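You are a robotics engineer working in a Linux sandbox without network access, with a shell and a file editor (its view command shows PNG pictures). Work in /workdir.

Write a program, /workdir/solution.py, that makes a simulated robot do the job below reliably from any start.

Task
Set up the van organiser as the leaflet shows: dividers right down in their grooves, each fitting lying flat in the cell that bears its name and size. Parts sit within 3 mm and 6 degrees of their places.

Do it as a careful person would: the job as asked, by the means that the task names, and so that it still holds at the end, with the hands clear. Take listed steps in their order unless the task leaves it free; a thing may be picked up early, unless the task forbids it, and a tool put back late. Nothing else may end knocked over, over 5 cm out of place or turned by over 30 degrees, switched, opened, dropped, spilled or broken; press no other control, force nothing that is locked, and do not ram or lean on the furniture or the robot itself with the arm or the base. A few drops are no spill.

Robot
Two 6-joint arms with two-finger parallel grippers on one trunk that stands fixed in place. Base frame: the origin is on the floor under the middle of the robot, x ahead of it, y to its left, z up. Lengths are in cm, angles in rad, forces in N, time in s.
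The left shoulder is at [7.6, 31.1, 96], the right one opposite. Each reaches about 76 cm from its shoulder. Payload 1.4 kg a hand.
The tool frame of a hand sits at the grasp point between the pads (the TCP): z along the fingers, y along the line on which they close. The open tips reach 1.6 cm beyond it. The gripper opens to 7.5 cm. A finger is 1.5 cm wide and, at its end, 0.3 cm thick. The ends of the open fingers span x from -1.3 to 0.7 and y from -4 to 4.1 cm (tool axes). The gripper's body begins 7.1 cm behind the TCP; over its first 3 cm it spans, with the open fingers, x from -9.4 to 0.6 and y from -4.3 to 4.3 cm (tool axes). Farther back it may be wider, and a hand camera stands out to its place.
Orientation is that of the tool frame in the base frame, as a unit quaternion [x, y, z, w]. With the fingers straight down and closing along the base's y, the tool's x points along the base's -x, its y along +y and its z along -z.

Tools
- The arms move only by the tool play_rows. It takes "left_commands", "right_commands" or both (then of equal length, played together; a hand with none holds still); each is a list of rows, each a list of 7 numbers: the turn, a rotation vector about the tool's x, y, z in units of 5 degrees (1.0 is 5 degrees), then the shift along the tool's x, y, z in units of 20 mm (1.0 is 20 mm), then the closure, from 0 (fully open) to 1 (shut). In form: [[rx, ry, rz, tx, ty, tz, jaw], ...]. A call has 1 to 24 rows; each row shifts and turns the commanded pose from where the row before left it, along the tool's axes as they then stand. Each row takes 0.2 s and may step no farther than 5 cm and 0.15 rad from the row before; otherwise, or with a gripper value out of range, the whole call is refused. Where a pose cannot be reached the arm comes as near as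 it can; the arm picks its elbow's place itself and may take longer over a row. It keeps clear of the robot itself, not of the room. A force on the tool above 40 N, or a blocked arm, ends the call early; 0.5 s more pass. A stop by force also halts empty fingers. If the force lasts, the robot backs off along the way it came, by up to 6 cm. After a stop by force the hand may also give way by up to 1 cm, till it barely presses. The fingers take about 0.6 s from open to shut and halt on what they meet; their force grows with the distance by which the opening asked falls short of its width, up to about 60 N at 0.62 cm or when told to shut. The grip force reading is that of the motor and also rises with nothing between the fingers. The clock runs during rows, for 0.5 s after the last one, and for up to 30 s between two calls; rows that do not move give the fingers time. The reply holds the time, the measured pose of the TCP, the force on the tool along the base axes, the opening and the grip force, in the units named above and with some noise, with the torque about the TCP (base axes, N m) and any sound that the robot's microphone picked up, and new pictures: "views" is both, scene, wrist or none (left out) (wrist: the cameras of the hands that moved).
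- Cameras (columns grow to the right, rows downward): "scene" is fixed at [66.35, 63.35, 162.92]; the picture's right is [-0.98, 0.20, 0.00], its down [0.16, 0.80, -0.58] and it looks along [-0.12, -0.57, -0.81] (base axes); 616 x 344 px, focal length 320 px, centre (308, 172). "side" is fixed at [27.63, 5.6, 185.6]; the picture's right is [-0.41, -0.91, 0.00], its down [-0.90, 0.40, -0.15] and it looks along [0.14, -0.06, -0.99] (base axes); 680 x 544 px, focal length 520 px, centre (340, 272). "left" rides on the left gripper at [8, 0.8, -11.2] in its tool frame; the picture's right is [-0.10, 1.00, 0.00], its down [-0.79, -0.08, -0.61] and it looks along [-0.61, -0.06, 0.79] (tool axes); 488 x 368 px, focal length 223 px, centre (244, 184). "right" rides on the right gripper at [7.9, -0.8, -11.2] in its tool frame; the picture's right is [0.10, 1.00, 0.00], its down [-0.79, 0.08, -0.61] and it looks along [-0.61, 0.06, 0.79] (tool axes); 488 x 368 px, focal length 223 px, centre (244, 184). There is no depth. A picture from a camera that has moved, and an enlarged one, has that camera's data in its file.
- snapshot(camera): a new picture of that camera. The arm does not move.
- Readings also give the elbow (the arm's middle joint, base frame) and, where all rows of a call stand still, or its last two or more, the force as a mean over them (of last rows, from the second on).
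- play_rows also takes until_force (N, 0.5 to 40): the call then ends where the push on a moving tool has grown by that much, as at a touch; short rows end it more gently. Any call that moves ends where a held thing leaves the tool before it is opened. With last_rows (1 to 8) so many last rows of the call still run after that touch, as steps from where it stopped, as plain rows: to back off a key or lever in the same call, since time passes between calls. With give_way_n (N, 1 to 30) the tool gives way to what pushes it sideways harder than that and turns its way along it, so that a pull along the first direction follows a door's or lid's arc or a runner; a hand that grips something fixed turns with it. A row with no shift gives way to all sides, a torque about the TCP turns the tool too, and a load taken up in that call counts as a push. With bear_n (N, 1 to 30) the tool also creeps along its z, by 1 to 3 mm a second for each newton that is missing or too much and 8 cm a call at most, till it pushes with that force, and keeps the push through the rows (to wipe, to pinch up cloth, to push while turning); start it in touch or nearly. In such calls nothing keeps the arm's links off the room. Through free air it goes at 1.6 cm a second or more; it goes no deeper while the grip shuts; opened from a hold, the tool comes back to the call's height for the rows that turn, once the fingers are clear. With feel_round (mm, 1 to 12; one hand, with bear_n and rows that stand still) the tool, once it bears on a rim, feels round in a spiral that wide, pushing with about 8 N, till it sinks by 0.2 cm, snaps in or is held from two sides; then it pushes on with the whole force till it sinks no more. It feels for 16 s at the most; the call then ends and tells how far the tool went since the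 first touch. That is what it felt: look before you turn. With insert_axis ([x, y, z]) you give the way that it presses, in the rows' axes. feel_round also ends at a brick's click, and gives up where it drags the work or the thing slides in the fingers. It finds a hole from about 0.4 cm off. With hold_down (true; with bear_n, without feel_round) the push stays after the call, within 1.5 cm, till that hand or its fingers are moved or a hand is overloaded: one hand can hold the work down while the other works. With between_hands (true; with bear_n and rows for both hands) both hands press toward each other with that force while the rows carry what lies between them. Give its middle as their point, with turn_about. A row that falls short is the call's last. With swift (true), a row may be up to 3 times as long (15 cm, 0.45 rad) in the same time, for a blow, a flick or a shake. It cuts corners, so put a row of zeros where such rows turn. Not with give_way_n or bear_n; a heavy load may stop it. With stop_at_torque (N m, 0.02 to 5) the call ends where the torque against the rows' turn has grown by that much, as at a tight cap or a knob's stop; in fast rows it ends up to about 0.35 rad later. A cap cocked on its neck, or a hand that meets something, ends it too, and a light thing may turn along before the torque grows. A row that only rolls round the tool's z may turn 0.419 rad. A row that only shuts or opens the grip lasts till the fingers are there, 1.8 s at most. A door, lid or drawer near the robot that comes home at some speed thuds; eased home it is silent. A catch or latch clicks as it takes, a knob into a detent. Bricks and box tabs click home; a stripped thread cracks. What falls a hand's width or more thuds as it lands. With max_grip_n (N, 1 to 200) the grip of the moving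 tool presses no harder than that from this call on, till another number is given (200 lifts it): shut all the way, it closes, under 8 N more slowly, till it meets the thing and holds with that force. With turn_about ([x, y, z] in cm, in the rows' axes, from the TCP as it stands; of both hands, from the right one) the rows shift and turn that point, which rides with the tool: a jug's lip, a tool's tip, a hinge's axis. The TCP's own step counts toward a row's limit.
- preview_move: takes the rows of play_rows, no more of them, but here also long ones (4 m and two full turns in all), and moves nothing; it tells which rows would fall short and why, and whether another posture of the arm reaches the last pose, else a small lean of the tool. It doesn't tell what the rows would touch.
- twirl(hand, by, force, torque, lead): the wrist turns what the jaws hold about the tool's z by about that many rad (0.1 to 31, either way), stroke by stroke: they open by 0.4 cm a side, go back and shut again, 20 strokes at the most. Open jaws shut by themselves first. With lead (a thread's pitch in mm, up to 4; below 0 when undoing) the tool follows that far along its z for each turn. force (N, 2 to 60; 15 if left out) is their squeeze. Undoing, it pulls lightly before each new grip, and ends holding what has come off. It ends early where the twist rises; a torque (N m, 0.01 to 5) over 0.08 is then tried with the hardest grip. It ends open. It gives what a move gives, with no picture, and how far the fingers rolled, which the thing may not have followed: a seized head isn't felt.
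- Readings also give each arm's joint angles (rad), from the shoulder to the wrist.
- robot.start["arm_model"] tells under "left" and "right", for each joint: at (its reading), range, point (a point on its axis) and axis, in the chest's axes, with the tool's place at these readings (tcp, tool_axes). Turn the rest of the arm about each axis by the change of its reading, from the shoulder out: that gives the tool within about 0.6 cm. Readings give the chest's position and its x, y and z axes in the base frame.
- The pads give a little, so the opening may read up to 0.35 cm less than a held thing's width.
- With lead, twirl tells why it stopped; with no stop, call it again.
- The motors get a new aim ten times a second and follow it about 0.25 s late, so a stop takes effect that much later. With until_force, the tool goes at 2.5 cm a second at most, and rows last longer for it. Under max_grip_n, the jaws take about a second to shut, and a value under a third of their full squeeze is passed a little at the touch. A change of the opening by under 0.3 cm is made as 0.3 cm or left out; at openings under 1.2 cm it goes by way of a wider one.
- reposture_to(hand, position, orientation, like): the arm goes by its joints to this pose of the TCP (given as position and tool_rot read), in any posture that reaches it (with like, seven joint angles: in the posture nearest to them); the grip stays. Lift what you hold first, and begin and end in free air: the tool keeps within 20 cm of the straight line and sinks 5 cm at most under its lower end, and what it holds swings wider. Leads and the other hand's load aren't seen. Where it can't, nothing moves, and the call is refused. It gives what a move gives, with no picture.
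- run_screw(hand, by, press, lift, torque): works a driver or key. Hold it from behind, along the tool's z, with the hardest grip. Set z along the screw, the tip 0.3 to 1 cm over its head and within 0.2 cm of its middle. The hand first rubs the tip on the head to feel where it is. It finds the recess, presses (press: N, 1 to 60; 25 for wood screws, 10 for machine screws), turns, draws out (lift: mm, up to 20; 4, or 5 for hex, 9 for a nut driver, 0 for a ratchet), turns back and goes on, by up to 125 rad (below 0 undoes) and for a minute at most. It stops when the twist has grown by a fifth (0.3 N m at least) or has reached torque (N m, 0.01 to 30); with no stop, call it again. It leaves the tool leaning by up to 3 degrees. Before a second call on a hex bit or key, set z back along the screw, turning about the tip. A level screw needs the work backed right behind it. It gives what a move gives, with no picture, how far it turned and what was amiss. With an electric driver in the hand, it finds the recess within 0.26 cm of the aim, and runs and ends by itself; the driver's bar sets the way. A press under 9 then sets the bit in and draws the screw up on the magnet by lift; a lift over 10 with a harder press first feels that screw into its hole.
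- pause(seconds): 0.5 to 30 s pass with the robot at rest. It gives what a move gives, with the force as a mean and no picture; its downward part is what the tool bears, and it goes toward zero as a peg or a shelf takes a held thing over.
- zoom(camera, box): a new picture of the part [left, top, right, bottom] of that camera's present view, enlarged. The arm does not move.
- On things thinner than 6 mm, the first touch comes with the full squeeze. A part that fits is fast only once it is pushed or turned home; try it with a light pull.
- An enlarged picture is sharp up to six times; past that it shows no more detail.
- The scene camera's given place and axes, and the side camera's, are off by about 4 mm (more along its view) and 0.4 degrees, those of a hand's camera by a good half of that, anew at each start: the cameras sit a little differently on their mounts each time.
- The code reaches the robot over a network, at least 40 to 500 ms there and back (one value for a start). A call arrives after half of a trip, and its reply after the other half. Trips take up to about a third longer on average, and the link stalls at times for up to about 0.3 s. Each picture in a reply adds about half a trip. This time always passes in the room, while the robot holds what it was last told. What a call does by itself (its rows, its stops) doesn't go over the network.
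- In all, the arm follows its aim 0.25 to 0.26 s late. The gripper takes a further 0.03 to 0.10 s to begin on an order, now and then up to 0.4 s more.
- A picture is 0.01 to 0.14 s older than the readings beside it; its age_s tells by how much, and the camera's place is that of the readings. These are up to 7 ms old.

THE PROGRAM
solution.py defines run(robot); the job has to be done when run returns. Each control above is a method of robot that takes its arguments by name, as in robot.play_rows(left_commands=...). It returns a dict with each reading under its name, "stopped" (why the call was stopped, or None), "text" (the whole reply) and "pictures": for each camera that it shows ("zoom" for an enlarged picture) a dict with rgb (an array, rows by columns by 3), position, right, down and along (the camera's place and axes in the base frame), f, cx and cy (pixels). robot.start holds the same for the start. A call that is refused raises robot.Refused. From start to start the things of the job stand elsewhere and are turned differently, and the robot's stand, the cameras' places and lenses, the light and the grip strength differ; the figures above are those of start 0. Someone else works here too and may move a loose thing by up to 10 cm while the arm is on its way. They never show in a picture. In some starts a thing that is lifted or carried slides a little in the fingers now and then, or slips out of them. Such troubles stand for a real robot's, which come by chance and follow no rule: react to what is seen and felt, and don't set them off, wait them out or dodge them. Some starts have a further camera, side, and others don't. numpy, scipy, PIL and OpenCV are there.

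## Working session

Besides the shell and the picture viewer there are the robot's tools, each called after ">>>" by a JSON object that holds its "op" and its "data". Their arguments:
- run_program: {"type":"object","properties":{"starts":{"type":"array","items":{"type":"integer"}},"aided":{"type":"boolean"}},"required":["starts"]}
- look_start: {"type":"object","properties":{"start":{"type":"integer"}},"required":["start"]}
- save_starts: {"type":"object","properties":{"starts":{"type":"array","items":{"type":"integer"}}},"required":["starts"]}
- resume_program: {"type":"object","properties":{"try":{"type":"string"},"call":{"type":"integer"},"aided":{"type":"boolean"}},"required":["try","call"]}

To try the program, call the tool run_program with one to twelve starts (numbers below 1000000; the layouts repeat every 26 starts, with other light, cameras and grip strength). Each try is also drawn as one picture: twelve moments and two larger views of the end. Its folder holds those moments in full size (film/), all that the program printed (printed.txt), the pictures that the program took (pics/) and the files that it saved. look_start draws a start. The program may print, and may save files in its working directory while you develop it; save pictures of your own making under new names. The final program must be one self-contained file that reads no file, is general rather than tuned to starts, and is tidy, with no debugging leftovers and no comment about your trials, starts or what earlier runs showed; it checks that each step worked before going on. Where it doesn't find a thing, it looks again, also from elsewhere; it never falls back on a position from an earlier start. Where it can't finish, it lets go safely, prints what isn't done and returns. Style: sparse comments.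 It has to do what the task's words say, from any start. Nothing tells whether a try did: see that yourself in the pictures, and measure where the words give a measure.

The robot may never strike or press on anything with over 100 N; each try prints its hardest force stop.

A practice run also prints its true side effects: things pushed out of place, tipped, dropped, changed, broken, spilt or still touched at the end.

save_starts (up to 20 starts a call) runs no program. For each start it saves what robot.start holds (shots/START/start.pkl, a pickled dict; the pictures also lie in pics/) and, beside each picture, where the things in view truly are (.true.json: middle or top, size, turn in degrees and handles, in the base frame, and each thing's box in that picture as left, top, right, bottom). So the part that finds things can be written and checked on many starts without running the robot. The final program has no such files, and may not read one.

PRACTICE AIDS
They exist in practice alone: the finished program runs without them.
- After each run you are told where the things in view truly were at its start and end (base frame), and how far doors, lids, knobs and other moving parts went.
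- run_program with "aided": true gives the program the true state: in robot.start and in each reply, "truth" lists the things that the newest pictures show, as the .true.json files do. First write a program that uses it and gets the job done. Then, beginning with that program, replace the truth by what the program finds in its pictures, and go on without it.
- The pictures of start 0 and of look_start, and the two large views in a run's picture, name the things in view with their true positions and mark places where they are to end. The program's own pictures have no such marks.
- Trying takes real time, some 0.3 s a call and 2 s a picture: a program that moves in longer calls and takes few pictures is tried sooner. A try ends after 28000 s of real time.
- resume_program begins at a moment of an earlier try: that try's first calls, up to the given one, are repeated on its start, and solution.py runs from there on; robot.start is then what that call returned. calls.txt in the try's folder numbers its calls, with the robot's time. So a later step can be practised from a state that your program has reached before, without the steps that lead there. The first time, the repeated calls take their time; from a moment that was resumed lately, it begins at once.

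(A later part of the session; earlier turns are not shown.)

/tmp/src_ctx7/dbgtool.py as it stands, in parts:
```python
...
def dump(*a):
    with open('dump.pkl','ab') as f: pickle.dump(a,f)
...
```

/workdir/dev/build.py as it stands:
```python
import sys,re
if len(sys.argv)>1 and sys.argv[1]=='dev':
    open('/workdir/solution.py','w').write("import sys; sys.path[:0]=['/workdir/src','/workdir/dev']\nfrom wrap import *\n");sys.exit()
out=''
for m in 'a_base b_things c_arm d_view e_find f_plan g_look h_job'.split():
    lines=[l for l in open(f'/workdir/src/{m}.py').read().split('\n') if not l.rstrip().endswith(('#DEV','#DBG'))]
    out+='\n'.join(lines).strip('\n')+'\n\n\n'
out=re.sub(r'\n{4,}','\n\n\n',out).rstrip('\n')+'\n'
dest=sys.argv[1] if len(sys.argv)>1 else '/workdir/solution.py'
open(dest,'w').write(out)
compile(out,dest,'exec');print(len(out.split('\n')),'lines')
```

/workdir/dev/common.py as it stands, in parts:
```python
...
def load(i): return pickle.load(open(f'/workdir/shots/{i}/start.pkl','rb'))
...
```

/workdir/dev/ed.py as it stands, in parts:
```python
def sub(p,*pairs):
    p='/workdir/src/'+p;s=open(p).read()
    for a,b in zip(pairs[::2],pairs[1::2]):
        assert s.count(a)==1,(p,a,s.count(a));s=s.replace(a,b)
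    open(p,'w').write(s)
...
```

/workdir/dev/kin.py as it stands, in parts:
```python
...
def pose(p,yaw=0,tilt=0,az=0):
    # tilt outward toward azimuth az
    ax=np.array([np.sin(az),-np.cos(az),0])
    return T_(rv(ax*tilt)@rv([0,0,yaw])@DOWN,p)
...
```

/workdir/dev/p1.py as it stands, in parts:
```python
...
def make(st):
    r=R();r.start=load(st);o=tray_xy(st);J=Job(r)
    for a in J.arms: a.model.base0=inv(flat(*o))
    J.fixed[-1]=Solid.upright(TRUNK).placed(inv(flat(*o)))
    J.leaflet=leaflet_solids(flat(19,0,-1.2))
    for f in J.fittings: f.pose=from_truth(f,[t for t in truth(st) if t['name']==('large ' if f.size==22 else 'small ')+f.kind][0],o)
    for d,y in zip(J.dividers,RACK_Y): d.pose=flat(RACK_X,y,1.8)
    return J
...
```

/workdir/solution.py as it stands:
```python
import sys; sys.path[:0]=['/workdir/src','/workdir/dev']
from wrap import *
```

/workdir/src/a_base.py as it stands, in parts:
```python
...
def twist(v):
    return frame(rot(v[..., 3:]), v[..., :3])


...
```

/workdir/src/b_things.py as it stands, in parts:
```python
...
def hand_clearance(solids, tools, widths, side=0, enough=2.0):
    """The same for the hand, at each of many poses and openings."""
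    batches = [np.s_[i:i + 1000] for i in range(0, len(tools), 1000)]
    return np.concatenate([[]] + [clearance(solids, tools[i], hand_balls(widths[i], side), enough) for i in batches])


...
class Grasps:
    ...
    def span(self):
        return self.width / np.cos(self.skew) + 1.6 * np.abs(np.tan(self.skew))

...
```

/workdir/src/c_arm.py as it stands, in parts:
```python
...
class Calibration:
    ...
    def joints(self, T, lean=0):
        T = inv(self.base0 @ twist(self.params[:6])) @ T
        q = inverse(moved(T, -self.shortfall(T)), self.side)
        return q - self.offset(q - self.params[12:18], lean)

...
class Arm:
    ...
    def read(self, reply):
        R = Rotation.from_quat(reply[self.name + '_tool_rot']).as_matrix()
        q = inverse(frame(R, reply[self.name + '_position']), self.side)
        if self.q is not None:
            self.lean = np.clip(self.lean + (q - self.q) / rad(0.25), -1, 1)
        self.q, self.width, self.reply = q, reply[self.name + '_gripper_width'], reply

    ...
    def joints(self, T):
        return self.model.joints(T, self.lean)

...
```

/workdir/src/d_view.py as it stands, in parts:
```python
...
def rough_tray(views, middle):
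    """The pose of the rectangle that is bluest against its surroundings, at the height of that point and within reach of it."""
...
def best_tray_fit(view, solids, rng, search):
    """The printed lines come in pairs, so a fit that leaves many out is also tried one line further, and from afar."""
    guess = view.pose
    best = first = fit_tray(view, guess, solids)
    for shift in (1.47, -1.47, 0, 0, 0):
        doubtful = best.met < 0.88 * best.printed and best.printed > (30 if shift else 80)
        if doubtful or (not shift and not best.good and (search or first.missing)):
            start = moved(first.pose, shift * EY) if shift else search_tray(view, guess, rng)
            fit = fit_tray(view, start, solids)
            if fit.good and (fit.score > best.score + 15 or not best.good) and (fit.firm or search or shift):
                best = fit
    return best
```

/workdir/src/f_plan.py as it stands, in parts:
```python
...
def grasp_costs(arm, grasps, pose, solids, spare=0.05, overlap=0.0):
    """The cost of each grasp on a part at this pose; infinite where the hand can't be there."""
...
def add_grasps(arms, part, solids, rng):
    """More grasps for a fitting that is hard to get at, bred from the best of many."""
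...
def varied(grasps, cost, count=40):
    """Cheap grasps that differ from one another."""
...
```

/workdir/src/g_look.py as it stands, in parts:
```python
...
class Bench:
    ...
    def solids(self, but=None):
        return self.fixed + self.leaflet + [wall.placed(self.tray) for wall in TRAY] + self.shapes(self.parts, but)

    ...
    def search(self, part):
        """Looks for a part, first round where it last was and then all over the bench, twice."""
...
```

```bash
cd /workdir && python3 - <<'E'
import sys; sys.path.insert(0,'dev')
from ed import sub,cut
sub('d_view.py',"""                best = fit
    return best""","""                best = fit
            elif search and not shift:
                view.pose = guess
                guess = inv(rough_tray([view], np.zeros(3))) @ guess
    return best""")
E
cd dev && time python3 x6.py; cd ..; sed -n 420,456p runs/041_start247/log.txt | cut -c1-200; sed -n 222,236p runs/041_start211/log.txt | cut -c1-1200
```

```text
46 [1.   0.98 0.   0.89 0.93 0.   0.87 0.93 0.   0.89]
      look right no tray [0 0 0 0] 
    124 inspect elbow 15 0.90 d [ 2.   0.3 -0.  -0.1  0.  -2.5] ERR [ 2.6 -1.5 -0.3] yaw 0.1 tilt 0/0
PUT elbow 15 right 18.8 from [ 17.9 -34.8  -0.2] to [-13.5  20.7   1. ] w 1.93 skew -0.59 gc 7.7 z [ 0.74  0.39 -0.54] 1475.7
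      look right no tray [0 0 0 0] 
    125 home elbow 15 0.64 d [ 1.6  1.   0.1  0.3 -0.3  0.6] ERR [ 4.7 -1.5 -0.3] yaw 0.7 tilt 0/0
      look right no tray [0 0 0 0] 
    126 home elbow 15 0.61 d [ 2.9  1.6  0.1  0.5 -0.4 -0.6] ERR [ 7.8 -1.5 -0.2] yaw 0.1 tilt 1/0
LAG right [ 0.31 -1.27  8.11 -5.1   0.81  0.74] [-0.18  1.57  0.38  0.31  1.03 -0.37]
MET right [-1.23  0.37 -2.07  0.01  0.05 -0.  ] [-0.18  1.57  0.38  0.31  1.03 -0.37] [ 0.31 -1.27  8.11 -5.1   0.81  0.74] [0.6, -0.5, 4.5]
TROUBLE elbow 15 the hand met something
LAG right [ 0.16 -7.98 11.14 -6.37  0.4   0.43] [-0.18  1.56  0.24  0.49  1.03 -0.37]
LAG right [ 0.12 -1.78  7.33 -2.71  0.41  0.33] [-0.18  1.47  0.3   0.62  1.03 -0.36]
LAG right [ 0.12 -3.8   1.62 -2.86  0.45  0.48] [-0.18  1.28  0.73  0.41  1.03 -0.37]
      look right no tray [0 0 0 0] 
    127 inspect elbow 15 0.81 d [-4.1 -0.7 -1.8  0.6 -0.6 -1.1] ERR [ 3.5 -0.2 -2. ] yaw -1.0 tilt 2/0
PUT elbow 15 right 28.1 from [ 18.  -34.6  -0.4] to [-15.2   2.    1. ] w 1.93 skew -0.72 gc 14.6 z [ 0.76  0.21 -0.62] 1509.8
      look right no tray [0 0 0 0] 
    128 home elbow 15 0.69 d [ 3.6  2.6  0.1 -0.3  0.1  0.7] ERR [ 8.2  0.3 -1.8] yaw -0.3 tilt 2/0
      look right no tray [0 0 0 0] 
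    129 home elbow 15 0.72 d [ 2.5  1.8  0.1 -0.2 -0.2  0.2] ERR [11.3  0.6 -1.5] yaw -0.2 tilt 2/0
LAG right [-0.46 -1.88  4.97 -3.79 -1.14  0.56] [-0.12  1.57  0.41  0.39  1.25 -0.32]
MET right [-1.56  0.1  -3.24  0.01  0.06 -0.  ] [-0.12  1.57  0.3   0.4   1.25 -0.32] [-0.34 -1.67  7.19 -2.62  1.05  0.5 ] [-6.9, 1.0, 3.8]
TROUBLE elbow 15 the hand met something
LAG right [-0.41 -4.65  6.68 -3.05  0.37  0.23] [-0.12  1.55  0.31  0.53  1.26 -0.31]
LAG right [-0.42 -3.02  5.53 -1.57  0.73  0.21] [-0.12  1.48  0.33  0.64  1.25 -0.31]
LAG right [-0.32 -3.92  4.   -2.99  0.77  0.24] [-0.12  1.3   0.69  0.45  1.25 -0.32]
LAG right [ 0.31 -3.68  3.46 -0.52  0.83 -0.9 ] [ 0.01  1.11  1.    0.41  1.51 -1.7 ]
      look right no tray [0 0 0 0] 
MOVED small elbow [ 18.1 -36.5  -0.2] -> [ 18.3 -36.2  -0.2] 0 -152.0
    130 inspect elbow 15 0.67 d [  2.1   2.4   1.2  -1.2   1.1 -31. ] ERR [ 1.9 -1.3 -0.3] yaw 0.6 tilt 0/0
      look right no tray [0 0 0 0] 
    131 inspect elbow 15 0.79 d [ 1.2  0.4  0.   0.  -0.   0.1] ERR [ 2.8 -2.1 -0.3] yaw 0.7 tilt 0/0
PUT elbow 15 right 12.3 from [ 19.1 -34.6  -0.2] to [-15.2  -8.    1. ] w 1.93 skew -0.25 gc 2.8 z [ 0.76  0.18 -0.62] 1557.6
      look right no tray [0 0 0 0] 
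    132 home elbow 15 0.75 d [-0.3  1.1  0.2  0.3 -0.4  0.8] ERR [ 3.9 -1.4 -0.1] yaw 1.5 tilt 1/0
      look right no tray [0 0 0 0] 
    133 home elbow 15 0.68 d [ 0.5  0.9  0.1  0.4 -0.2 -0.7] ERR [ 4.7 -1.3 -0.1] yaw 0.8 tilt 1/0
PUT cross 22 left 6.9 from [-13.  -40.3   1.3] to [ 2.5 30.   1.3] w 2.596 skew 0.0 gc 2.3 z [ 0.42 -0.77 -0.48] 869.3
      look left no tray [0 0 0 0] 
    58 home cross 22 0.75 d [ 0.8 -0.1  0.8  0.   0.2 -0.2] ERR [ 0.  -1.4  0.8] yaw -0.1 tilt 0/0
      look left no tray [0 0 0 0] 
    59 home cross 22 0.62 d [-0.6 -0.7  0.6 -1.1  0.1 -0.3] ERR [-0.3 -2.3  1.4] yaw -0.4 tilt 1/0
    at [-1.6 -0.7 -0.1 -0.4  0.1  0.2] True [ 1.17  1.4   0.77 -0.19  1.62 -0.11]
    shut 2.46 2.596 [-1.3 -0.4 -0.1 -0.5  0.1  0.3]
STOP left stopped in row 7 (left hand): the held thing left the tool; the commanded pose is now the measured one "clock: 908.7\nleft_position: [35.11, -35.6, 82.41]\nleft_tool_rot: [0.49, 0.679, -0.259, 0.482]\nleft_wrist_force: [-1.4, 2.1, 0.6]\nleft_torque: [-0.01, 0.0, 0.07]\nleft_gripper_width: 0.0\nleft_grip_force: 39.7\nleft_joint angles: [1.171, 1.292, 0.0, 0.808, -0.115, 1.621, -0.11]\nleft_elbow: [16.61, 4.81, 103.29]\nright_position: [22.74, -47.83, 100.02]\nright_tool_rot: [0.003, 1.0, 0.003, -0.001]\nright_wrist_force: [0.6, 0.0, -0.1]\nright_torque: [-0.02, -0.04, -0.01]\nright_gripper_width: 0.0\nright_grip_force: 40.0\nright_joint angles: [-0.703, 0.023, 0.0, 1.723, 1.4, 1.569, -0.696]\nright_elbow: [8.0, -31.68, 122.4]\nleft joints allow a turn about the tool's z of: [1.92, -2.094]\nchest position: [-0.0, 0.01, 96.0]\nchest axes: [[1.0, 0.0, 0.0], [0.0, 1.0, 0.0], [0.0, 0.0, 1.0]]\nstopped in row 7 (left hand): the held thing left the tool; the commanded pose is now the measured one" [ 1.17  1.29  0.81 -0.12  1.62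 -0.11] [ 1.17  1.25  0.82 -0.08  1.62 -0.11]
TROUBLE cross 22 the arm was stopped
      look right no tray [0 0 0 0] 
      look right no tray [0 0 0 0] 
      look right [ 0.88 -1.75 -0.35] [ 53  56 131 137] 
      look right no tray [  2   3 139 157] 
      look right no tray [0 0 0 0] 
    cover tee 22 0.692 1.152
real	2m42.899s
user	2m26.234s
sys	0m12.982s
```

```bash
cd /workdir && grep -n "'side'\|'scene'" src/*.py; for r in runs/02[6-9]_* runs/033_* runs/04[01]_*; do [ -f $r/log.txt ] || continue; python3 - $r <<'E'
import sys,re
r=sys.argv[1];L=open(r+'/log.txt').read().split('\n');last='';out=[]
for l in L:
    if l.startswith('PUT'): last=' '.join(l.split()[1:4])
    if l.startswith('LOST') or 'left the tool' in l[:200]:
        m=re.search(r'_position: (\[.*?\])',l[l.index(l.split()[1]+'_position'):] if l.split()[1]+'_position' in l else l)
        out.append('SLIP '+last+' '+(m[1] if m else ''))
    elif l.startswith('STOP'): out.append(l[:70])
p=open(r+'/printed.txt').read().strip().split('\n')[-1][:60]
if out or 'All div' not in p: print(r[5:],p,out)
E
done; ls -d runs/02[6-9]_* runs/033_* runs/04[01]_* | wc -l
```

```text
026_start0 All dividers and fittings are in place. ['STOP left None "clock: 306.9\\nleft_position: [42.75, -26.15, 76.27]\\nl', 'STOP right None "clock: 694.6\\nleft_position: [50.79, 0.71, 82.94]\\nle']
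026_start11 All dividers and fittings are in place. ['STOP left None "clock: 826.0\\nleft_position: [27.45, -26.6, 81.92]\\nle', 'STOP left None "clock: 829.1\\nleft_position: [27.57, -26.63, 81.98]\\nl', 'STOP right None "clock: 856.4\\nleft_position: [22.79, 47.97, 100.13]\\n', 'STOP right None "clock: 1276.0\\nleft_position: [22.53, 47.81, 100.12]\\', 'STOP right None "clock: 1278.8\\nleft_position: [22.52, 47.8, 100.12]\\n', 'STOP right None "clock: 1280.8\\nleft_position: [22.52, 47.81, 100.15]\\', 'STOP right None "clock: 1283.5\\nleft_position: [22.51, 47.81, 100.16]\\', 'STOP right None "clock: 1285.5\\nleft_position: [22.5, 47.81, 100.16]\\n', 'STOP right None "clock: 1288.4\\nleft_position: [22.49, 47.8, 100.16]\\n', 'STOP right None "clock: 1290.4\\nleft_position: [22.48, 47.8, 100.17]\\n', 'STOP right None "clock: 1293.2\\nleft_position: [22.47, 47.8, 100.17]\\n']
026_start39 Not in place: divider, elbow 15 []
026_start48 All dividers and fittings are in place. ['STOP right None "clock: 618.5\\nleft_position: [50.41, 0.08, 83.63]\\nle', 'SLIP tee 22 right [39.52, -25.54, 83.45]', 'STOP left None "clock: 1695.5\\nleft_position: [51.56, 4.75, 75.94]\\nle']
026_start5 All dividers and fittings are in place. ['SLIP elbow 22 left [60.24, 38.74, 81.3]']
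026_start6 All dividers and fittings are in place. ['STOP left None "clock: 706.1\\nleft_position: [27.23, -18.15, 80.43]\\nl', 'STOP left None "clock: 978.8\\nleft_position: [50.27, -1.29, 76.46]\\nle']
027_start38 All dividers and fittings are in place. ['SLIP cross 15 right [45.84, -39.91, 80.08]', 'SLIP tee 15 right [64.14, -47.67, 80.03]']
027_start40 All dividers and fittings are in place. ['STOP left None "clock: 570.5\\nleft_position: [45.95, 1.52, 81.8]\\nleft']
027_start41 All dividers and fittings are in place. ['SLIP tee 22 right [33.11, -27.68, 83.78]', 'SLIP elbow 22 left [62.47, 29.28, 79.63]']
027_start45 All dividers and fittings are in place. ['STOP right None "clock: 627.4\\nleft_position: [45.31, -4.04, 82.98]\\nl', 'STOP left None "clock: 699.8\\nleft_position: [45.26, -4.19, 79.3]\\nlef', 'STOP left None "clock: 701.2\\nleft_position: [45.26, -4.15, 79.34]\\nle']
027_start46 All dividers and fittings are in place. ['STOP right None "clock: 490.1\\nleft_position: [50.47, -1.99, 83.14]\\nl']
027_start50 All dividers and fittings are in place. ['STOP right None "clock: 1498.2\\nleft_position: [22.61, 47.95, 100.21]\\']
029_start111 Not in place: cross 22, coupling 22 ['SLIP elbow 22 right [41.75, -22.26, 80.02]']
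029_start125 All dividers and fittings are in place. ['STOP right None "clock: 1534.4\\nleft_position: [22.1, 47.83, 100.41]\\n']
029_start133 All dividers and fittings are in place. ['STOP right None "clock: 1354.8\\nleft_position: [22.55, 48.06, 100.64]\\', 'SLIP tee 15 right [46.77, -22.86, 80.7]']
029_start135 All dividers and fittings are in place. ['STOP right None "clock: 2038.2\\nleft_position: [22.07, 47.88, 100.52]\\']
029_start139 All dividers and fittings are in place. ['STOP left None "clock: 1051.4\\nleft_position: [53.34, 36.68, 75.75]\\nl']
029_start146 All dividers and fittings are in place. ['SLIP cross 22 right [33.46, -38.18, 80.0]', 'STOP left None "clock: 1624.7\\nleft_position: [71.31, 22.05, 80.59]\\nl']
033_start133 All dividers and fittings are in place. ['STOP right None "clock: 1577.8\\nleft_position: [53.47, -0.32, 90.82]\\n', 'SLIP tee 15 right [58.62, -32.06, 90.22]', 'SLIP elbow 15 right [53.65, -23.18, 82.02]']
033_start153 Not in place: tee 15, coupling 15 []
033_start157 Not in place: divider, divider []
033_start164 All dividers and fittings are in place. ['SLIP elbow 22 left [46.53, -2.94, 83.94]']
033_start170 All dividers and fittings are in place. ['STOP right None "clock: 1270.9\\nleft_position: [22.41, 47.66, 100.12]\\', 'STOP right None "clock: 1407.7\\nleft_position: [54.38, 11.5, 90.54]\\nl']
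033_start171 All dividers and fittings are in place. ['SLIP elbow 22 left [56.22, 29.25, 84.18]']
040_start153 All dividers and fittings are in place. ['STOP right stopped in row 2 (right hand): the force on the tool passed']
040_start184 All dividers and fittings are in place. ['STOP right None "clock: 1243.4\\nleft_position: [22.47, 47.84, 100.5]\\n', 'SLIP tee 15 right [61.35, -27.12, 80.93]']
040_start39 Not in place: elbow 15 []
041_start208 Not in place: divider, divider, divider, divider, divider, d []
041_start211 All dividers and fittings are in place. ['SLIP cross 22 left [35.11, -35.6, 82.41]']
041_start215 All dividers and fittings are in place. ['STOP left None "clock: 1079.9\\nleft_position: [60.64, 17.26, 76.59]\\nl']
82
```

```bash
cd /workdir && cat src/e_find.py
```

```text
from d_view import *  #DEV

# ---------------------------------------------------------------- finding things

CELL = 0.25
MAP_X, MAP_Y = np.meshgrid(np.arange(-26, 40, CELL), np.arange(-60, 54, CELL), indexing='ij')


def ground_height(x, y):
    xy = np.stack([x, y], -1)
    board = TABLE[1, 2] * np.clip(box_distance(xy, BOARD[:, :2]) / 3 + 0.3, 0, 1)
    return np.where((np.abs(x) < HALF_X) & (np.abs(y) < HALF_Y), FLOOR, board)


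def from_above(views, images, z):
    """The images' mean on the map, at height z; near and steep views count most."""
    points = np.stack([MAP_X, MAP_Y, 0 * MAP_X + z], -1)
    total, count = 0, 0
    for view, image in zip(views, images):
        way = view.eye - points
        value = sample(image, view.project(points))
        weight = view.shows(points) * (value != 0) * (unit(way)[..., 2] ** 2 * 30 / norm(way, axis=-1)) ** 2
        total, count = total + weight * value, count + weight
    return np.float32(total / (count + 0.01))


def stencil(solids, size):
    """The solids round the origin, seen from above on the map's grid."""
    x, y = np.meshgrid(*[np.arange(-size, size + 0.01, CELL)] * 2, indexing='ij')
    points = np.c_[x.ravel(), y.ravel(), 0 * x.ravel()]
    return np.min([s.distance(points) for s in solids], 0).reshape(x.shape)


def best_match(image, kernels):
    """For each cell of the map, the best response to any of the kernels, and which that is."""
    responses = np.array([cv2.filter2D(image, -1, k * CELL ** 2, borderType=cv2.BORDER_CONSTANT) for k in kernels])
    return responses.max(0), responses.argmax(0)


def find_leaflet(views):
    """The pose of the middle of the leaflet's front foot, or None."""
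    image = from_above(views, [v.grey for v in views], TABLE[1, 2])
    yaws, kernels = rad(np.arange(-16, 17, 1.0)), []
    for yaw in yaws:
        u, v = np.meshgrid(np.arange(-11, 11.01, CELL), np.arange(-26, 26.01, CELL), indexing='ij')
        d = box_distance(np.stack([u, v], -1) @ rot(EZ * yaw)[:2, :2], np.array([[0, -21.5], [30, 21.5]]))
        kernels.append(np.where(d < 0, 1.0, -1.0) * (np.abs(d) < 1.2) * (u * np.cos(yaw) + v * np.sin(yaw) < 4))
    score, which = best_match(image, kernels)
    i = np.unravel_index(np.where(MAP_X > BOARD[1, 0], score, -1).argmax(), score.shape)
    dbg('leaflet', score[i], MAP_X[i], MAP_Y[i], np.degrees(yaws[which[i]]))  #DBG
    return flat(MAP_X[i], MAP_Y[i], TABLE[1, 2], yaws[which[i]]) if score[i] > 40 else None


def leaflet_solids(foot):
    lean = rad(20)
    face = foot @ frame(rot(EY * lean)) @ flat(1.2, 0, 15.5)
    return [Solid(face, (1.5, 21.9, 16)), Solid(foot @ flat(13, 0, 5), (9, 21.9, 5))]


def silhouette(view, solids):
    mask = np.zeros(view.covered.shape, np.float32)
    for solid in solids:
        points = solid.outline()
        depth = (points - view.eye) @ view.pose[:3, 2] - 3
        front, back = points[depth > 0], points[depth <= 0]
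        share = depth[depth > 0, None] / (depth[depth > 0, None] - depth[depth <= 0])
        if len(front):
            cut = front[:, None] + share[..., None] * (back - front[:, None])
            paint(mask, view.project(np.r_[front, cut.reshape(-1, 3)]))
    return mask


def edges_in_view(view, edges, others):
    points, along, out, kind = edges
    use = view.shows(points)
    near = [s for s in others if s.bounds[1, 2] > points[:, 2].min() and box_distance(points.mean(0), s.bounds) < 14]
    use &= ~hidden_by(near + view.screens, points, view.eye)
    points, uv = points[use], view.project(points[use])
    normal = unit(view.project(points + 0.01 * along[use]) - uv)[:, ::-1] * [-1, 1]
    normal *= np.where(dot(view.project(points + 0.01 * out[use]) - uv, normal) < 0, -1, 1)[:, None]
    return points, uv, normal, kind[use]


def by_colour(view, part, uv, normal, kind, reach):
    """Where along each normal the part's colour ends, in pixels, and how sure that is."""
    steps = np.linspace(-reach, reach, 25)
    total = np.cumsum(profiles(part.colour(view), uv, normal, steps, 1.0), 1) / 12
    top = total.max(1)
    sure = np.minimum(top, top - total[:, -1]).clip(0, 0.3) / 0.3
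    return steps[total.argmax(1)] + reach / 24, (kind == 0) * sure


def by_contrast(view, part, uv, normal, kind, reach):
    """Where along each normal the sharpest edge or dark line lies, in pixels, and how sure that is."""
    steps = np.arange(-int(2 * reach) - 5, int(2 * reach) + 6) * 0.5
    level = gaussian_filter1d(np.log(profiles(view.rgb, uv, normal, steps, 3.0) + 8), 1.3, axis=1)
    bright = level.mean(-1)
    step = level[:, 6:-2] - level[:, 2:-6]
    step = np.abs(step.mean(-1)) + 1.5 * norm(step - step.mean(-1, keepdims=True), axis=-1)
    line = (bright[:, :-8] + bright[:, 8:]) / 2 - bright[:, 4:-4]
    dark = np.minimum(bright[:, :-8], bright[:, 8:]) - bright[:, 4:-4]
    is_line = (kind == 2)[:, None]
    shift, strength = best_peak(np.where(is_line, line, step), np.where(is_line, 2 * dark, step), steps[4:-4], reach)
    return shift, (strength / 0.1).clip(0, 1) ** 2


def by_hue(view, part, uv, normal, kind, reach):
    """Where along each normal the yellow falls off, in pixels, and how sure that is."""
    steps = np.arange(-int(2 * reach) - 5, int(2 * reach) + 6) * 0.5
    rgb = gaussian_filter1d(profiles(view.rgb, uv, normal, steps, 1.5), 1.3, axis=1)
    level = rgb @ [0.15, 0.5, -1] / (rgb.mean((1, 2))[:, None] + 20)
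    bright = np.log(rgb[..., :2].sum(-1) + 10)
    fall = np.where(kind[:, None] == 0, level[:, 2:-6] - level[:, 6:-2], np.abs(bright[:, 2:-6] - bright[:, 6:-2]))
    inside = np.maximum(*[sample(view.yellow, uv[:, None] + (steps[4:-4, None] - d) * normal[:, None]) for d in (1, 2)])
    shift, strength = best_peak(fall, fall * (inside > -0.9), steps[4:-4], reach)
    return shift, (strength / 0.12).clip(0, 1) ** 2


def fit_part(part, pose, views, others, stages, spread, axes=np.eye(4)):
    """Moves a part's pose till its edges meet those in the views. Returns it and the share of the edges met.

    stages are pairs of a way to find edges and how far it looks.
    spread is the doubt of the pose given, along and about the axes, which ride with the part.
    """
    def misfit(view, local, found, normal, sure, scale):
        seen = apply(inv(view.pose) @ held, local)
        g = view.f / scale / seen[:, 2:] * np.c_[normal, -dot(normal, seen[:, :2]) / seen[:, 2]]
        g = g @ view.pose[:3, :3].T @ held[:3, :3]
        miss = dot(found - view.project(apply(held, local)), normal) / scale
        return np.c_[g, np.cross(local, g)], miss, sure, 0 * miss + 0.3 / scale

    start, back, share = pose @ axes, inv(axes), 0.0
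    held = start
    for measure, reach in stages:
        sights = []
        for view in views:
            points, uv, normal, kind = edges_in_view(view, part.edges(held @ back, view.eye), others)
            if len(points) >= 12:
                scale = view.f / ((points - view.eye) @ view.pose[:3, 2]).mean()
                shift, sure = measure(view, part, uv, normal, kind, max(reach * scale, 1.5))
                sights.append((view, apply(inv(held), points), uv + shift[:, None] * normal, normal, sure, scale))
        if not sights:
            return held @ back, 0.0
        for _ in range(4):
            J, miss, sure, blur = map(np.concatenate, zip(*[misfit(*sight) for sight in sights]))
            weight = sure / (1 + (miss / (0.4 * reach)) ** 2) ** 2 / (0.6 * reach + blur) ** 2
            H = J.T @ (J * weight[:, None]) + np.diag(1 / spread ** 2)
            held = held @ twist(np.linalg.solve(H, J.T @ (weight * miss) - untwist(inv(start) @ held) / spread ** 2))
        share = (sure * (np.abs(miss) < 0.35 * reach)).sum() / max(len(miss), 25)
    pose = held @ back
    return pose, (share + yellowness(pose, views, others)) / 2 if part.kind == 'divider' else share


def yellowness(pose, views, others):
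    """The share of a divider's top edge, or of its face, that has its colour."""
    top = np.linspace([-4.3, 0, 1.8], [4.3, 0, 1.8], 20)
    shares = []
    for view, points in itertools.product(views, (apply(pose, top), apply(pose, Divider.points))):
        seen = view.shows(points) & ~hidden_by(others + view.screens, points, view.eye)
        shares.append((seen & (sample(view.yellow, view.project(points)) > -0.5)).sum() / max(seen.sum(), 8))
    return np.reshape(shares, (-1, 2)).max(1).mean()


def bevels_below(pose, views):
    """Whether more is missing of the two corners at a divider's -z than of those at its +z."""
    inward, total = np.arange(-0.25, 0.9, 0.02), 0
    for view, x, z in itertools.product(views, (1, -1), (1, -1)):
        u, v = np.meshgrid(x * (Divider.HALF[0] - inward), z * (Divider.HALF[2] - inward))
        points = apply(pose, np.stack([u, 0 * u, v], -1))
        patch = (sample(view.yellow, view.project(points)) + 1) / 2
        if view.shows(points).all() and patch[-12:, -12:].mean() > 0.8 and patch[:4, :4].mean() < 0.2:
            total -= z * np.clip((np.outer(patch[:, -12:].mean(1), patch[-12:].mean(0)) - patch).sum() * 0.02 ** 2, 0, 0.04) - z * 0.015
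    dbg('    bevels', total)  #DBG
    return total > 0


def best_fit(fits):
    return max(fits, key=lambda fit: fit[1])


ROUGH = [(by_colour, reach) for reach in (1.1, 1.0, 0.8, 0.6, 0.5)]
FINE = [(by_contrast, reach) for reach in (0.35, 0.3, 0.2, 0.15, 0.1)]
YELLOW = [(by_hue, reach) for reach in (1.0, 0.7, 0.5, 0.3, 0.2, 0.12, 0.1)]
SLID = np.array([1.5, 1.5, 0.03, 0.02, 0.02, 0.4])
LYING = np.array([0.5, 0.5, 0.005, 0.001, 0.001, 0.1])
NUDGED = np.array([0.6, 0.6, 0.06, 0.02, 0.02, 0.15])
LOOSE = np.array([1.5, 1.5, 0.4, 0.2, 0.2, 0.4])
GRIPPED = np.array([0.3, 0.1, 0.3, 0.05, 0.15, 0.04])
SWUNG = np.array([1.2, 0.2, 1.2, 0.1, 0.6, 0.1])
TOPPLED = np.array([0.5, 0.8, 0.8, 0.15, 0.15, 0.15])
EDGE_ON = np.array([0.08, 0.4, 0.08, 0.03, 0.008, 0.03])
FACE_ON = np.array([0.4, 0.02, 0.4, 0.005, 0.08, 0.005])
IN_PLANE = np.array([1.0, 0.02, 1.0, 0.005, 0.25, 0.003])


def cover(part, pose, views, others):
    """The share of the part's outline that has its colour, less the share that hasn't, and how well it was seen."""
    total, count = 0, 1e-6
    solids = part.solids(pose)
    near = [s for s in others if s.bounds[1, 2] > pose[2, 3] and box_distance(pose[:3, 3], s.bounds) < 12]
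    for view in views:
        mask = silhouette(view, solids)
        way = view.eye - pose[:3, 3]
        front = [s for s in near if dot(np.clip(pose[:3, 3], *s.bounds)[:2] - pose[:2, 3], way[:2]) > 0]
        image = part.colour(view) * (1 - silhouette(view, front))
        uv = view.project(np.vstack([s.outline() for s in solids]))
        seen = (mask * (image != 0)).sum() / (mask.sum() + 1)
        weight = (seen * ((uv > 0) & (uv < view.size)).all(1).mean()) ** 6 * unit(way)[2] ** 2 * (30 / norm(way)) ** 2
        total, count = total + weight * (mask * image).sum() / (seen * mask.sum() + 1), count + weight
    return total / count, count


def find_fittings(parts, views, others):
    """Poses for those of the parts that show in the views and are none of the other solids."""
    thin = [np.ones((int(0.45 * v.f / v.eye[2]) + 1,) * 2) for v in views]
    standing = [s for s in others if s.bounds[1, 2] > 0.6]
    images = [cv2.morphologyEx(v.grey, cv2.MORPH_OPEN, k) * (1 - silhouette(v, standing)) for v, k in zip(views, thin)]
    ground = ground_height(MAP_X, MAP_Y)
    image = from_above(views, images, ground + 1.1) - 0.1
    yaws = rad(np.arange(0, 360, 12))
    matches = []
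    for part in parts:
        shapes = [stencil(part.solids(flat(0, 0, 0, yaw) @ flat(*-part.middle)), 5.5) for yaw in yaws]
        matches.append(best_match(image, [np.float32(d < -0.1) for d in shapes]))
    peak = np.max([score / area(part) ** 0.5 for part, (score, _) in zip(parts, matches)], 0)
    spots, scores, taken = [], [], []
    while len(spots) < len(parts) + 4 and peak.max() > 0.4:
        i = np.unravel_index(peak.argmax(), peak.shape)
        apart = np.hypot(MAP_X - MAP_X[i], MAP_Y - MAP_Y[i])
        near = best_views(views, np.array([MAP_X[i], MAP_Y[i], 1.0]), 3)
        poses, worth = [], []
        for part, (score, which) in zip(parts, matches):
            j = np.unravel_index(np.where(apart < 2.6, score, -99).argmax(), score.shape)
            pose = flat(MAP_X[j], MAP_Y[j], ground[j] + part.radius, yaws[which[j]]) @ flat(*-part.middle)
            share = 0
            if score[j] / area(part) ** 0.5 > 0.55 * peak[i]:
                fits = [fit_part(part, pose, [v], standing, ROUGH, SLID)[0] for v in near]
                covers = np.array([cover(part, p, [v], standing) for p, v in zip(fits, near)]).reshape(-1, 2)
                share = covers[:, 0] @ covers[:, 1] / (covers[:, 1].sum() + 0.003)
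                pose = fits[covers[:, 1].argmax()] if fits else pose
            poses.append(pose)
            worth.append((share - 0.05) * area(part))
        k = np.argmax(worth)
        middle = apply(poses[k], parts[k].middle[None])[0]
        plan = moved(poses[k], -middle[2] * EZ)
        if clearance(taken, plan[None], parts[k].balls)[0] > -1.2:
            taken += parts[k].solids(plan)
            spots.append((middle, poses))
            scores.append(worth)
        cells = np.c_[MAP_X[apart < 9], MAP_Y[apart < 9], 0 * apart[apart < 9] + middle[2]]
        peak[apart < 9] *= np.min([s.distance(cells) for s in parts[k].solids(poses[k])], 0) > 1.2
        peak[apart < 3] = 0
    scores = np.reshape(scores, (-1, len(parts)))
    dbg('spots', np.c_[np.reshape([m for m, _ in spots], (-1, 3)), scores].round(1))  #DBG
    return {parts[k]: spots[i][1][k] for i, k in zip(*linear_sum_assignment(-scores.clip(0))) if scores[i, k] > 0}


def best_views(views, point, count):
    ring = point + 4.0 * radial(np.arange(8) * np.pi / 4)[0]
    worth = np.array([v.shows(ring).mean() ** 4 * unit(v.eye - point)[2] ** 2 / norm(v.eye - point) ** 2 for v in views])
    return [views[i] for i in np.argsort(-worth)[:count] if worth[i] > 0.1 * worth.max()]


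def refine(part, pose, view, others, tray):
    """The exact pose of a fitting that lies about there, perhaps aslant, and the share of its edges that were met."""
    def fit(start, stages=ROUGH[2:] + FINE, spread=LOOSE):
        return fit_part(part, start, [view], others, stages, spread)

    best = fit(pose)
    middle = apply(pose, part.middle[None])[0]
    for axis in radial(np.arange(6) * np.pi / 3)[0]:
        if best[1] < 0.78:
            tilted = frame(rot(axis * 0.35), middle + 0.3 * EZ * (middle[2] < 0.7)) @ flat(*-middle) @ pose
            beside = laid_flat(part, moved(pose, 1.3 * axis), tray)
            best = best_fit([best, fit(tilted), fit(beside, ROUGH[1:] + FINE, SLID)])
    best = best_fit([best, fit(best[0], FINE)])
    level = laid_flat(part, best[0], tray)
    if abs(level[2, 3] - best[0][2, 3]) < 0.5 and gap(level, part.upright(best[0]))[1] < 0.08:
        lying = fit(level, FINE, LYING)
        return lying if lying[1] > best[1] - 0.08 else best
    return best


def laid_flat(part, pose, tray):
    """The pose of a fitting that lies flat on whatever is under it."""
    pose = part.upright(pose)
    middle = apply(pose, part.middle[None])[0]
    height = TABLE[1, 2] * (box_distance(middle[:2], BOARD[:, :2]) > 0)
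    if (np.abs(apply(inv(tray), middle[None])[0, :2]) < (HALF_X, HALF_Y)).all():
        height = FLOOR
    return flat(*middle[:2], height + part.radius, np.arctan2(pose[1, 0], pose[0, 0])) @ flat(*-part.middle)


def find_stray(part, views, alike, others, rng):
    """The pose of a part that may lie anyhow, or None. alike are the solids that might be taken for it."""
    def evidence(points):
        shown = np.array([view.shows(points) for view in views])
        values = np.array([sample(image, view.project(points)) for view, image in zip(views, images)])
        return np.float32((shown * values).sum(0) / (shown.sum(0) + 1))

    def score(poses):
        cells = np.round((apply(poses, part.points - part.middle) - corner) / 0.25).astype(int)
        return volume[tuple(np.clip(cells, 0, np.array(volume.shape) - 1).T)].mean(0)

    images = []
    for view in views:
        thin = np.ones((int(0.4 * view.f / view.eye[2]) + 1,) * 2)
        image = cv2.morphologyEx(part.colour(view), cv2.MORPH_OPEN, thin) if part.kind != 'divider' else part.colour(view)
        image = np.maximum(image, 0.7 * silhouette(view, [s for s in others if s.bounds[1, 2] > 0.6]) - 1)
        images.append(np.where(cv2.dilate(silhouette(view, alike), thin) > 0, np.minimum(image, 0), image))
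    x, y, z = np.meshgrid(MAP_X[::2, 0], MAP_Y[0, ::2], np.arange(-1, 7.1, 0.6), indexing='ij')
    rough = gaussian_filter(evidence(np.stack([x, y, z], -1)).clip(0) ** 2, (3, 3, 1.5), mode='constant')
    best = 0.25, None
    for _ in range(4):
        i = np.unravel_index(rough.argmax(), rough.shape)
        peak = np.array([x[i], y[i], z[i]])
        rough[np.hypot(x - x[i], y - y[i]) < 5] = 0
        corner = np.r_[peak[:2] - 8, -1.75]
        cells = corner + np.moveaxis(np.indices((65, 65, 52)), 0, -1) * 0.25
        near = [s for s in others if box_distance(peak, s.bounds) < 9]
        inside = np.min([s.distance(cells.reshape(-1, 3)) for s in near], 0).reshape(cells.shape[:3]) < -0.15
        volume = gaussian_filter(np.where(inside, -1, evidence(cells)), 0.6)
        poses = frame(Rotation.from_quat(rng.normal(size=(20000, 4))).as_matrix(), peak + rng.normal(0, 1.2, (20000, 3)))
        poses = poses[np.argsort(-score(poses))[:240]]
        for size in np.geomspace(0.7, 0.08, 14):
            steps = twist(rng.normal(0, size, (16, len(poses), 6)) * [1, 1, 1, 0.3, 0.3, 0.3] * (np.arange(16) > 0)[:, None, None])
            scores = score((poses @ steps).reshape(-1, 4, 4)).reshape(16, -1)
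            poses = (poses @ steps[scores.argmax(0), np.arange(len(poses))])[np.argsort(-scores.max(0))[:int(0.8 * len(poses))]]
        dbg('    stray', part.name, peak, scores.max(), poses[0, :3, 3])  #DBG
        if scores.max() > best[0]:
            best = scores.max(), part.upright(poses[0] @ flat(*-part.middle))
    return best[1]


def area(part):
    return 2 * part.radius * (len(part.arms) * part.reach - (len(part.arms) - 2) * part.radius)
```

```bash
cd /workdir && grep -n "PUT elbow 15" runs/041_start221/log.txt; cat > dev/x7.py <<'E'
from p1 import *
import pickle
def states(run):
    out=[]
    with open(f'/workdir/runs/{run}/dump.pkl','rb') as f:
        while True:
            try: a=pickle.load(f)
            except EOFError: return out
            if a[0]=='plan': out.append(a[1:])
def restore(J,s):
    k,poses,J.tray,J.leaflet,J.fixed,arms,clock=s
    for p,P in zip(J.parts,poses): p.pose=P
    for a,(m,q,l) in zip(J.arms,arms): a.model,a.q,a.lean=m,q,l
    return J.parts[k]
if __name__=='__main__':
    J=make(13)
    for run in sys.argv[1:]:
      for s in states(run):
        f=restore(J,s)
        if f.kind=='divider' or f.pose[0,3]<15: continue
        m=J.arms[1].model
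        print(run,f.name,s[-1],f.pose[:3,3],np.degrees(np.arctan2(f.pose[1,0],f.pose[0,0])).round(),'zeros',np.degrees(m.params[12:18]),'local',m.local[0],m.local[2],'base',(m.base0@twist(m.params[:6]))[:3,3])
        G=f.grasps
        for seed in range(2):
            f.grasps=G;add_grasps(J.arms,f,J.solids(f),np.random.default_rng(seed));g=f.grasps
            arm=J.arms[int(f.pose[1,3]<0)]
            c=g.cost+grasp_costs(arm,g,f.pose,J.solids(f))
            for i in varied(g,c,3):
                T=f.pose@g.pose[i];print('  ',round(c[i],1),g.genes[i],T[:3,2],arm.joints(T),hand_clearance(J.solids(f),T[None],g.span[i:i+1]+PLAY,arm.side))
        f.grasps=G
E
cd dev && python3 x7.py 041_start247 041_start221
```

```text
413:PUT elbow 15 right 19.5 from [ 17.8 -34.8  -0.2] to [-15.2  -3.    1. ] w 1.93 skew -0.58 gc 7.9 z [ 0.75  0.38 -0.54] 1518.7
428:PUT elbow 15 right 4.1 from [ -1.7 -32.1   1. ] to [-6.6  8.6  1.4] w 1.93 skew 0.0 gc 1.5 z [ 0.56  0.09 -0.83] 1582.7
041_start247 elbow 15 1475.7 [ 17.85 -34.79  -0.23] -30.0 zeros [ 0.48  0.25 -0.   -2.85  0.09 -0.05] local [0.31 0.91 1.19 0.89 1.28 1.64] [-0. -0. -0.] base [-56.48  -2.5  -73.43]
   14.1 [ 0.66  1.    0.47  1.   -0.02  1.76  0.15 -0.59 -0.8 ] [ 0.75  0.39 -0.54] [-0.18  1.46  0.66  0.18  1.03 -0.37] [0.03]
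   15.3 [ 0.24  0.3   1.    0.93 -0.25  2.08  0.15  0.54  0.45] [ 0.8  -0.13 -0.58] [-0.01  1.53  0.51  0.21  1.7  -0.21] [0.11]
   14.2 [ 0.51  0.97  0.41  1.   -0.02  1.77  0.17 -0.57 -0.7 ] [ 0.74  0.4  -0.54] [-0.19  1.48  0.62  0.21  1.01 -0.38] [0.01]
   14.2 [ 0.8   0.83  0.68  0.99 -0.01  1.76  0.15 -0.59  0.9 ] [ 0.75  0.38 -0.55] [-0.18  1.46  0.65  0.19  1.04 -0.37] [0.03]
   15.2 [ 0.11  0.4   0.87  0.93 -0.26  2.1   0.15  0.56 -0.9 ] [ 0.8  -0.13 -0.58] [-0.01  1.52  0.53  0.19  1.69 -0.23] [0.11]
   14.2 [ 0.81  0.84  0.71  1.   -0.01  1.77  0.15 -0.56  0.9 ] [ 0.74  0.4  -0.54] [-0.19  1.48  0.62  0.21  1.01 -0.39] [0.01]
041_start247 elbow 15 1509.8 [ 17.99 -34.64  -0.4 ] -31.0 zeros [ 0.48  0.25 -0.   -2.85  0.09 -0.05] local [0.31 0.91 1.19 0.89 1.28 1.64] [-0. -0. -0.] base [-56.48  -2.5  -73.43]
   20.8 [ 0.59  0.67  0.9   0.87  0.05  2.1   0.2  -0.71 -0.18] [ 0.76  0.21 -0.62] [-0.11  1.44  0.67  0.22  1.26 -0.32] [0.]
   20.8 [ 0.67  0.74  0.95  0.88  0.05  2.1   0.16 -0.71  0.01] [ 0.76  0.21 -0.61] [-0.12  1.43  0.69  0.2   1.26 -0.32] [0.]
   21.1 [ 0.57  0.66  0.91  0.87  0.03  2.1   0.23 -0.72 -0.27] [ 0.75  0.22 -0.62] [-0.12  1.45  0.64  0.24  1.25 -0.3 ] [0.02]
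   21.0 [ 0.82  0.71  0.43  0.86  0.04  2.1   0.2  -0.71  0.64] [ 0.75  0.22 -0.62] [-0.12  1.46  0.62  0.26  1.25 -0.31] [0.]
   21.1 [ 0.72  0.94  0.54  0.85  0.08  2.1   0.15 -0.71  0.68] [ 0.75  0.2  -0.63] [-0.11  1.44  0.64  0.25  1.29 -0.34] [0.]
   21.1 [ 0.84  0.76  0.45  0.88  0.06  2.09  0.16 -0.72  0.64] [ 0.76  0.2  -0.61] [-0.11  1.42  0.71  0.19  1.27 -0.31] [0.01]
041_start247 elbow 15 1557.6 [ 19.12 -34.55  -0.23] -61.0 zeros [ 0.48  0.25 -0.   -2.85  0.09 -0.05] local [0.31 0.91 1.19 0.89 1.28 1.64] [-0. -0. -0.] base [-56.48  -2.5  -73.43]
   5.2 [ 0.54  0.78  0.56  0.89 -0.04  1.18  0.32 -0.38 -0.38] [ 0.77  0.12 -0.63] [-0.1   1.4   0.72  0.19  1.37 -0.1 ] [0.34]
   5.3 [ 0.75  0.81  0.37  0.9   0.04  1.36  0.19 -0.27  0.41] [ 0.77  0.16 -0.62] [-0.1   1.41  0.72  0.19  1.33 -0.24] [0.31]
   5.9 [ 0.51  0.54  0.49  0.91  0.11  1.43  0.15 -0.15 -0.05] [ 0.76  0.21 -0.61] [-0.11  1.4   0.74  0.17  1.27 -0.37] [0.21]
   5.2 [ 0.99  0.98  0.77  0.89  0.01  1.42  0.25 -0.32 -0.16] [ 0.77  0.14 -0.63] [-0.1   1.41  0.71  0.19  1.35 -0.18] [0.34]
   5.3 [ 0.53  0.83  0.33  0.88 -0.05  1.27  0.37 -0.42 -0.02] [ 0.77  0.09 -0.63] [-0.1   1.41  0.72  0.19  1.4  -0.07] [0.35]
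   5.6 [ 0.75  0.75  0.31  0.9   0.07  1.43  0.18 -0.18  0.26] [ 0.76  0.21 -0.62] [-0.11  1.42  0.7   0.2   1.27 -0.32] [0.26]
041_start221 elbow 15 1518.7 [ 17.79 -34.78  -0.23] -30.0 zeros [-0.01  0.56 -0.06 -2.99  0.07 -0.41] local [0.31 0.94 1.16 0.9  1.27 1.64] [-0. -0. -0.] base [-56.64  -2.46 -73.26]
   14.7 [ 0.66  0.61  0.83  0.99 -0.01  1.92  0.15 -0.57 -0.17] [ 0.74  0.39 -0.55] [-0.18  1.48  0.62  0.21  1.03 -0.38] [0.02]
   15.3 [ 0.38  0.3   0.67  0.92 -0.24  2.1   0.15  0.55  0.49] [ 0.8  -0.12 -0.59] [-0.01  1.53  0.49  0.22  1.69 -0.19] [0.15]
   14.8 [ 0.78  0.55  0.79  1.   -0.01  1.9   0.15 -0.55 -0.29] [ 0.74  0.41 -0.54] [-0.19  1.49  0.6   0.23  1.   -0.39] [0.]
   14.6 [ 0.72  0.86  0.61  0.99 -0.02  1.91  0.15 -0.58  0.29] [ 0.74  0.38 -0.55] [-0.18  1.47  0.63  0.21  1.04 -0.36] [0.03]
   15.4 [ 0.08  0.41  0.81  0.92 -0.23  2.1   0.15  0.55 -0.82] [ 0.8  -0.11 -0.59] [-0.01  1.53  0.5   0.22  1.67 -0.19] [0.14]
   14.8 [ 0.65  1.    0.31  1.   -0.02  1.92  0.17 -0.56 -0.27] [ 0.74  0.4  -0.54] [-0.18  1.49  0.6   0.22  1.01 -0.37] [0.02]
```

```bash
cd /workdir && python3 dev/build.py && cp solution.py dev/solution_042.py && grep -n "dbg\|dump(\|note(\|#D\|truth\|open(" solution.py; rm -f runs/0[0-2]*/dump.pkl.bak; df -h /workdir | tail -1
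```

```text
2156 lines
/dev/vda        252G   35G   47G  43% /
```

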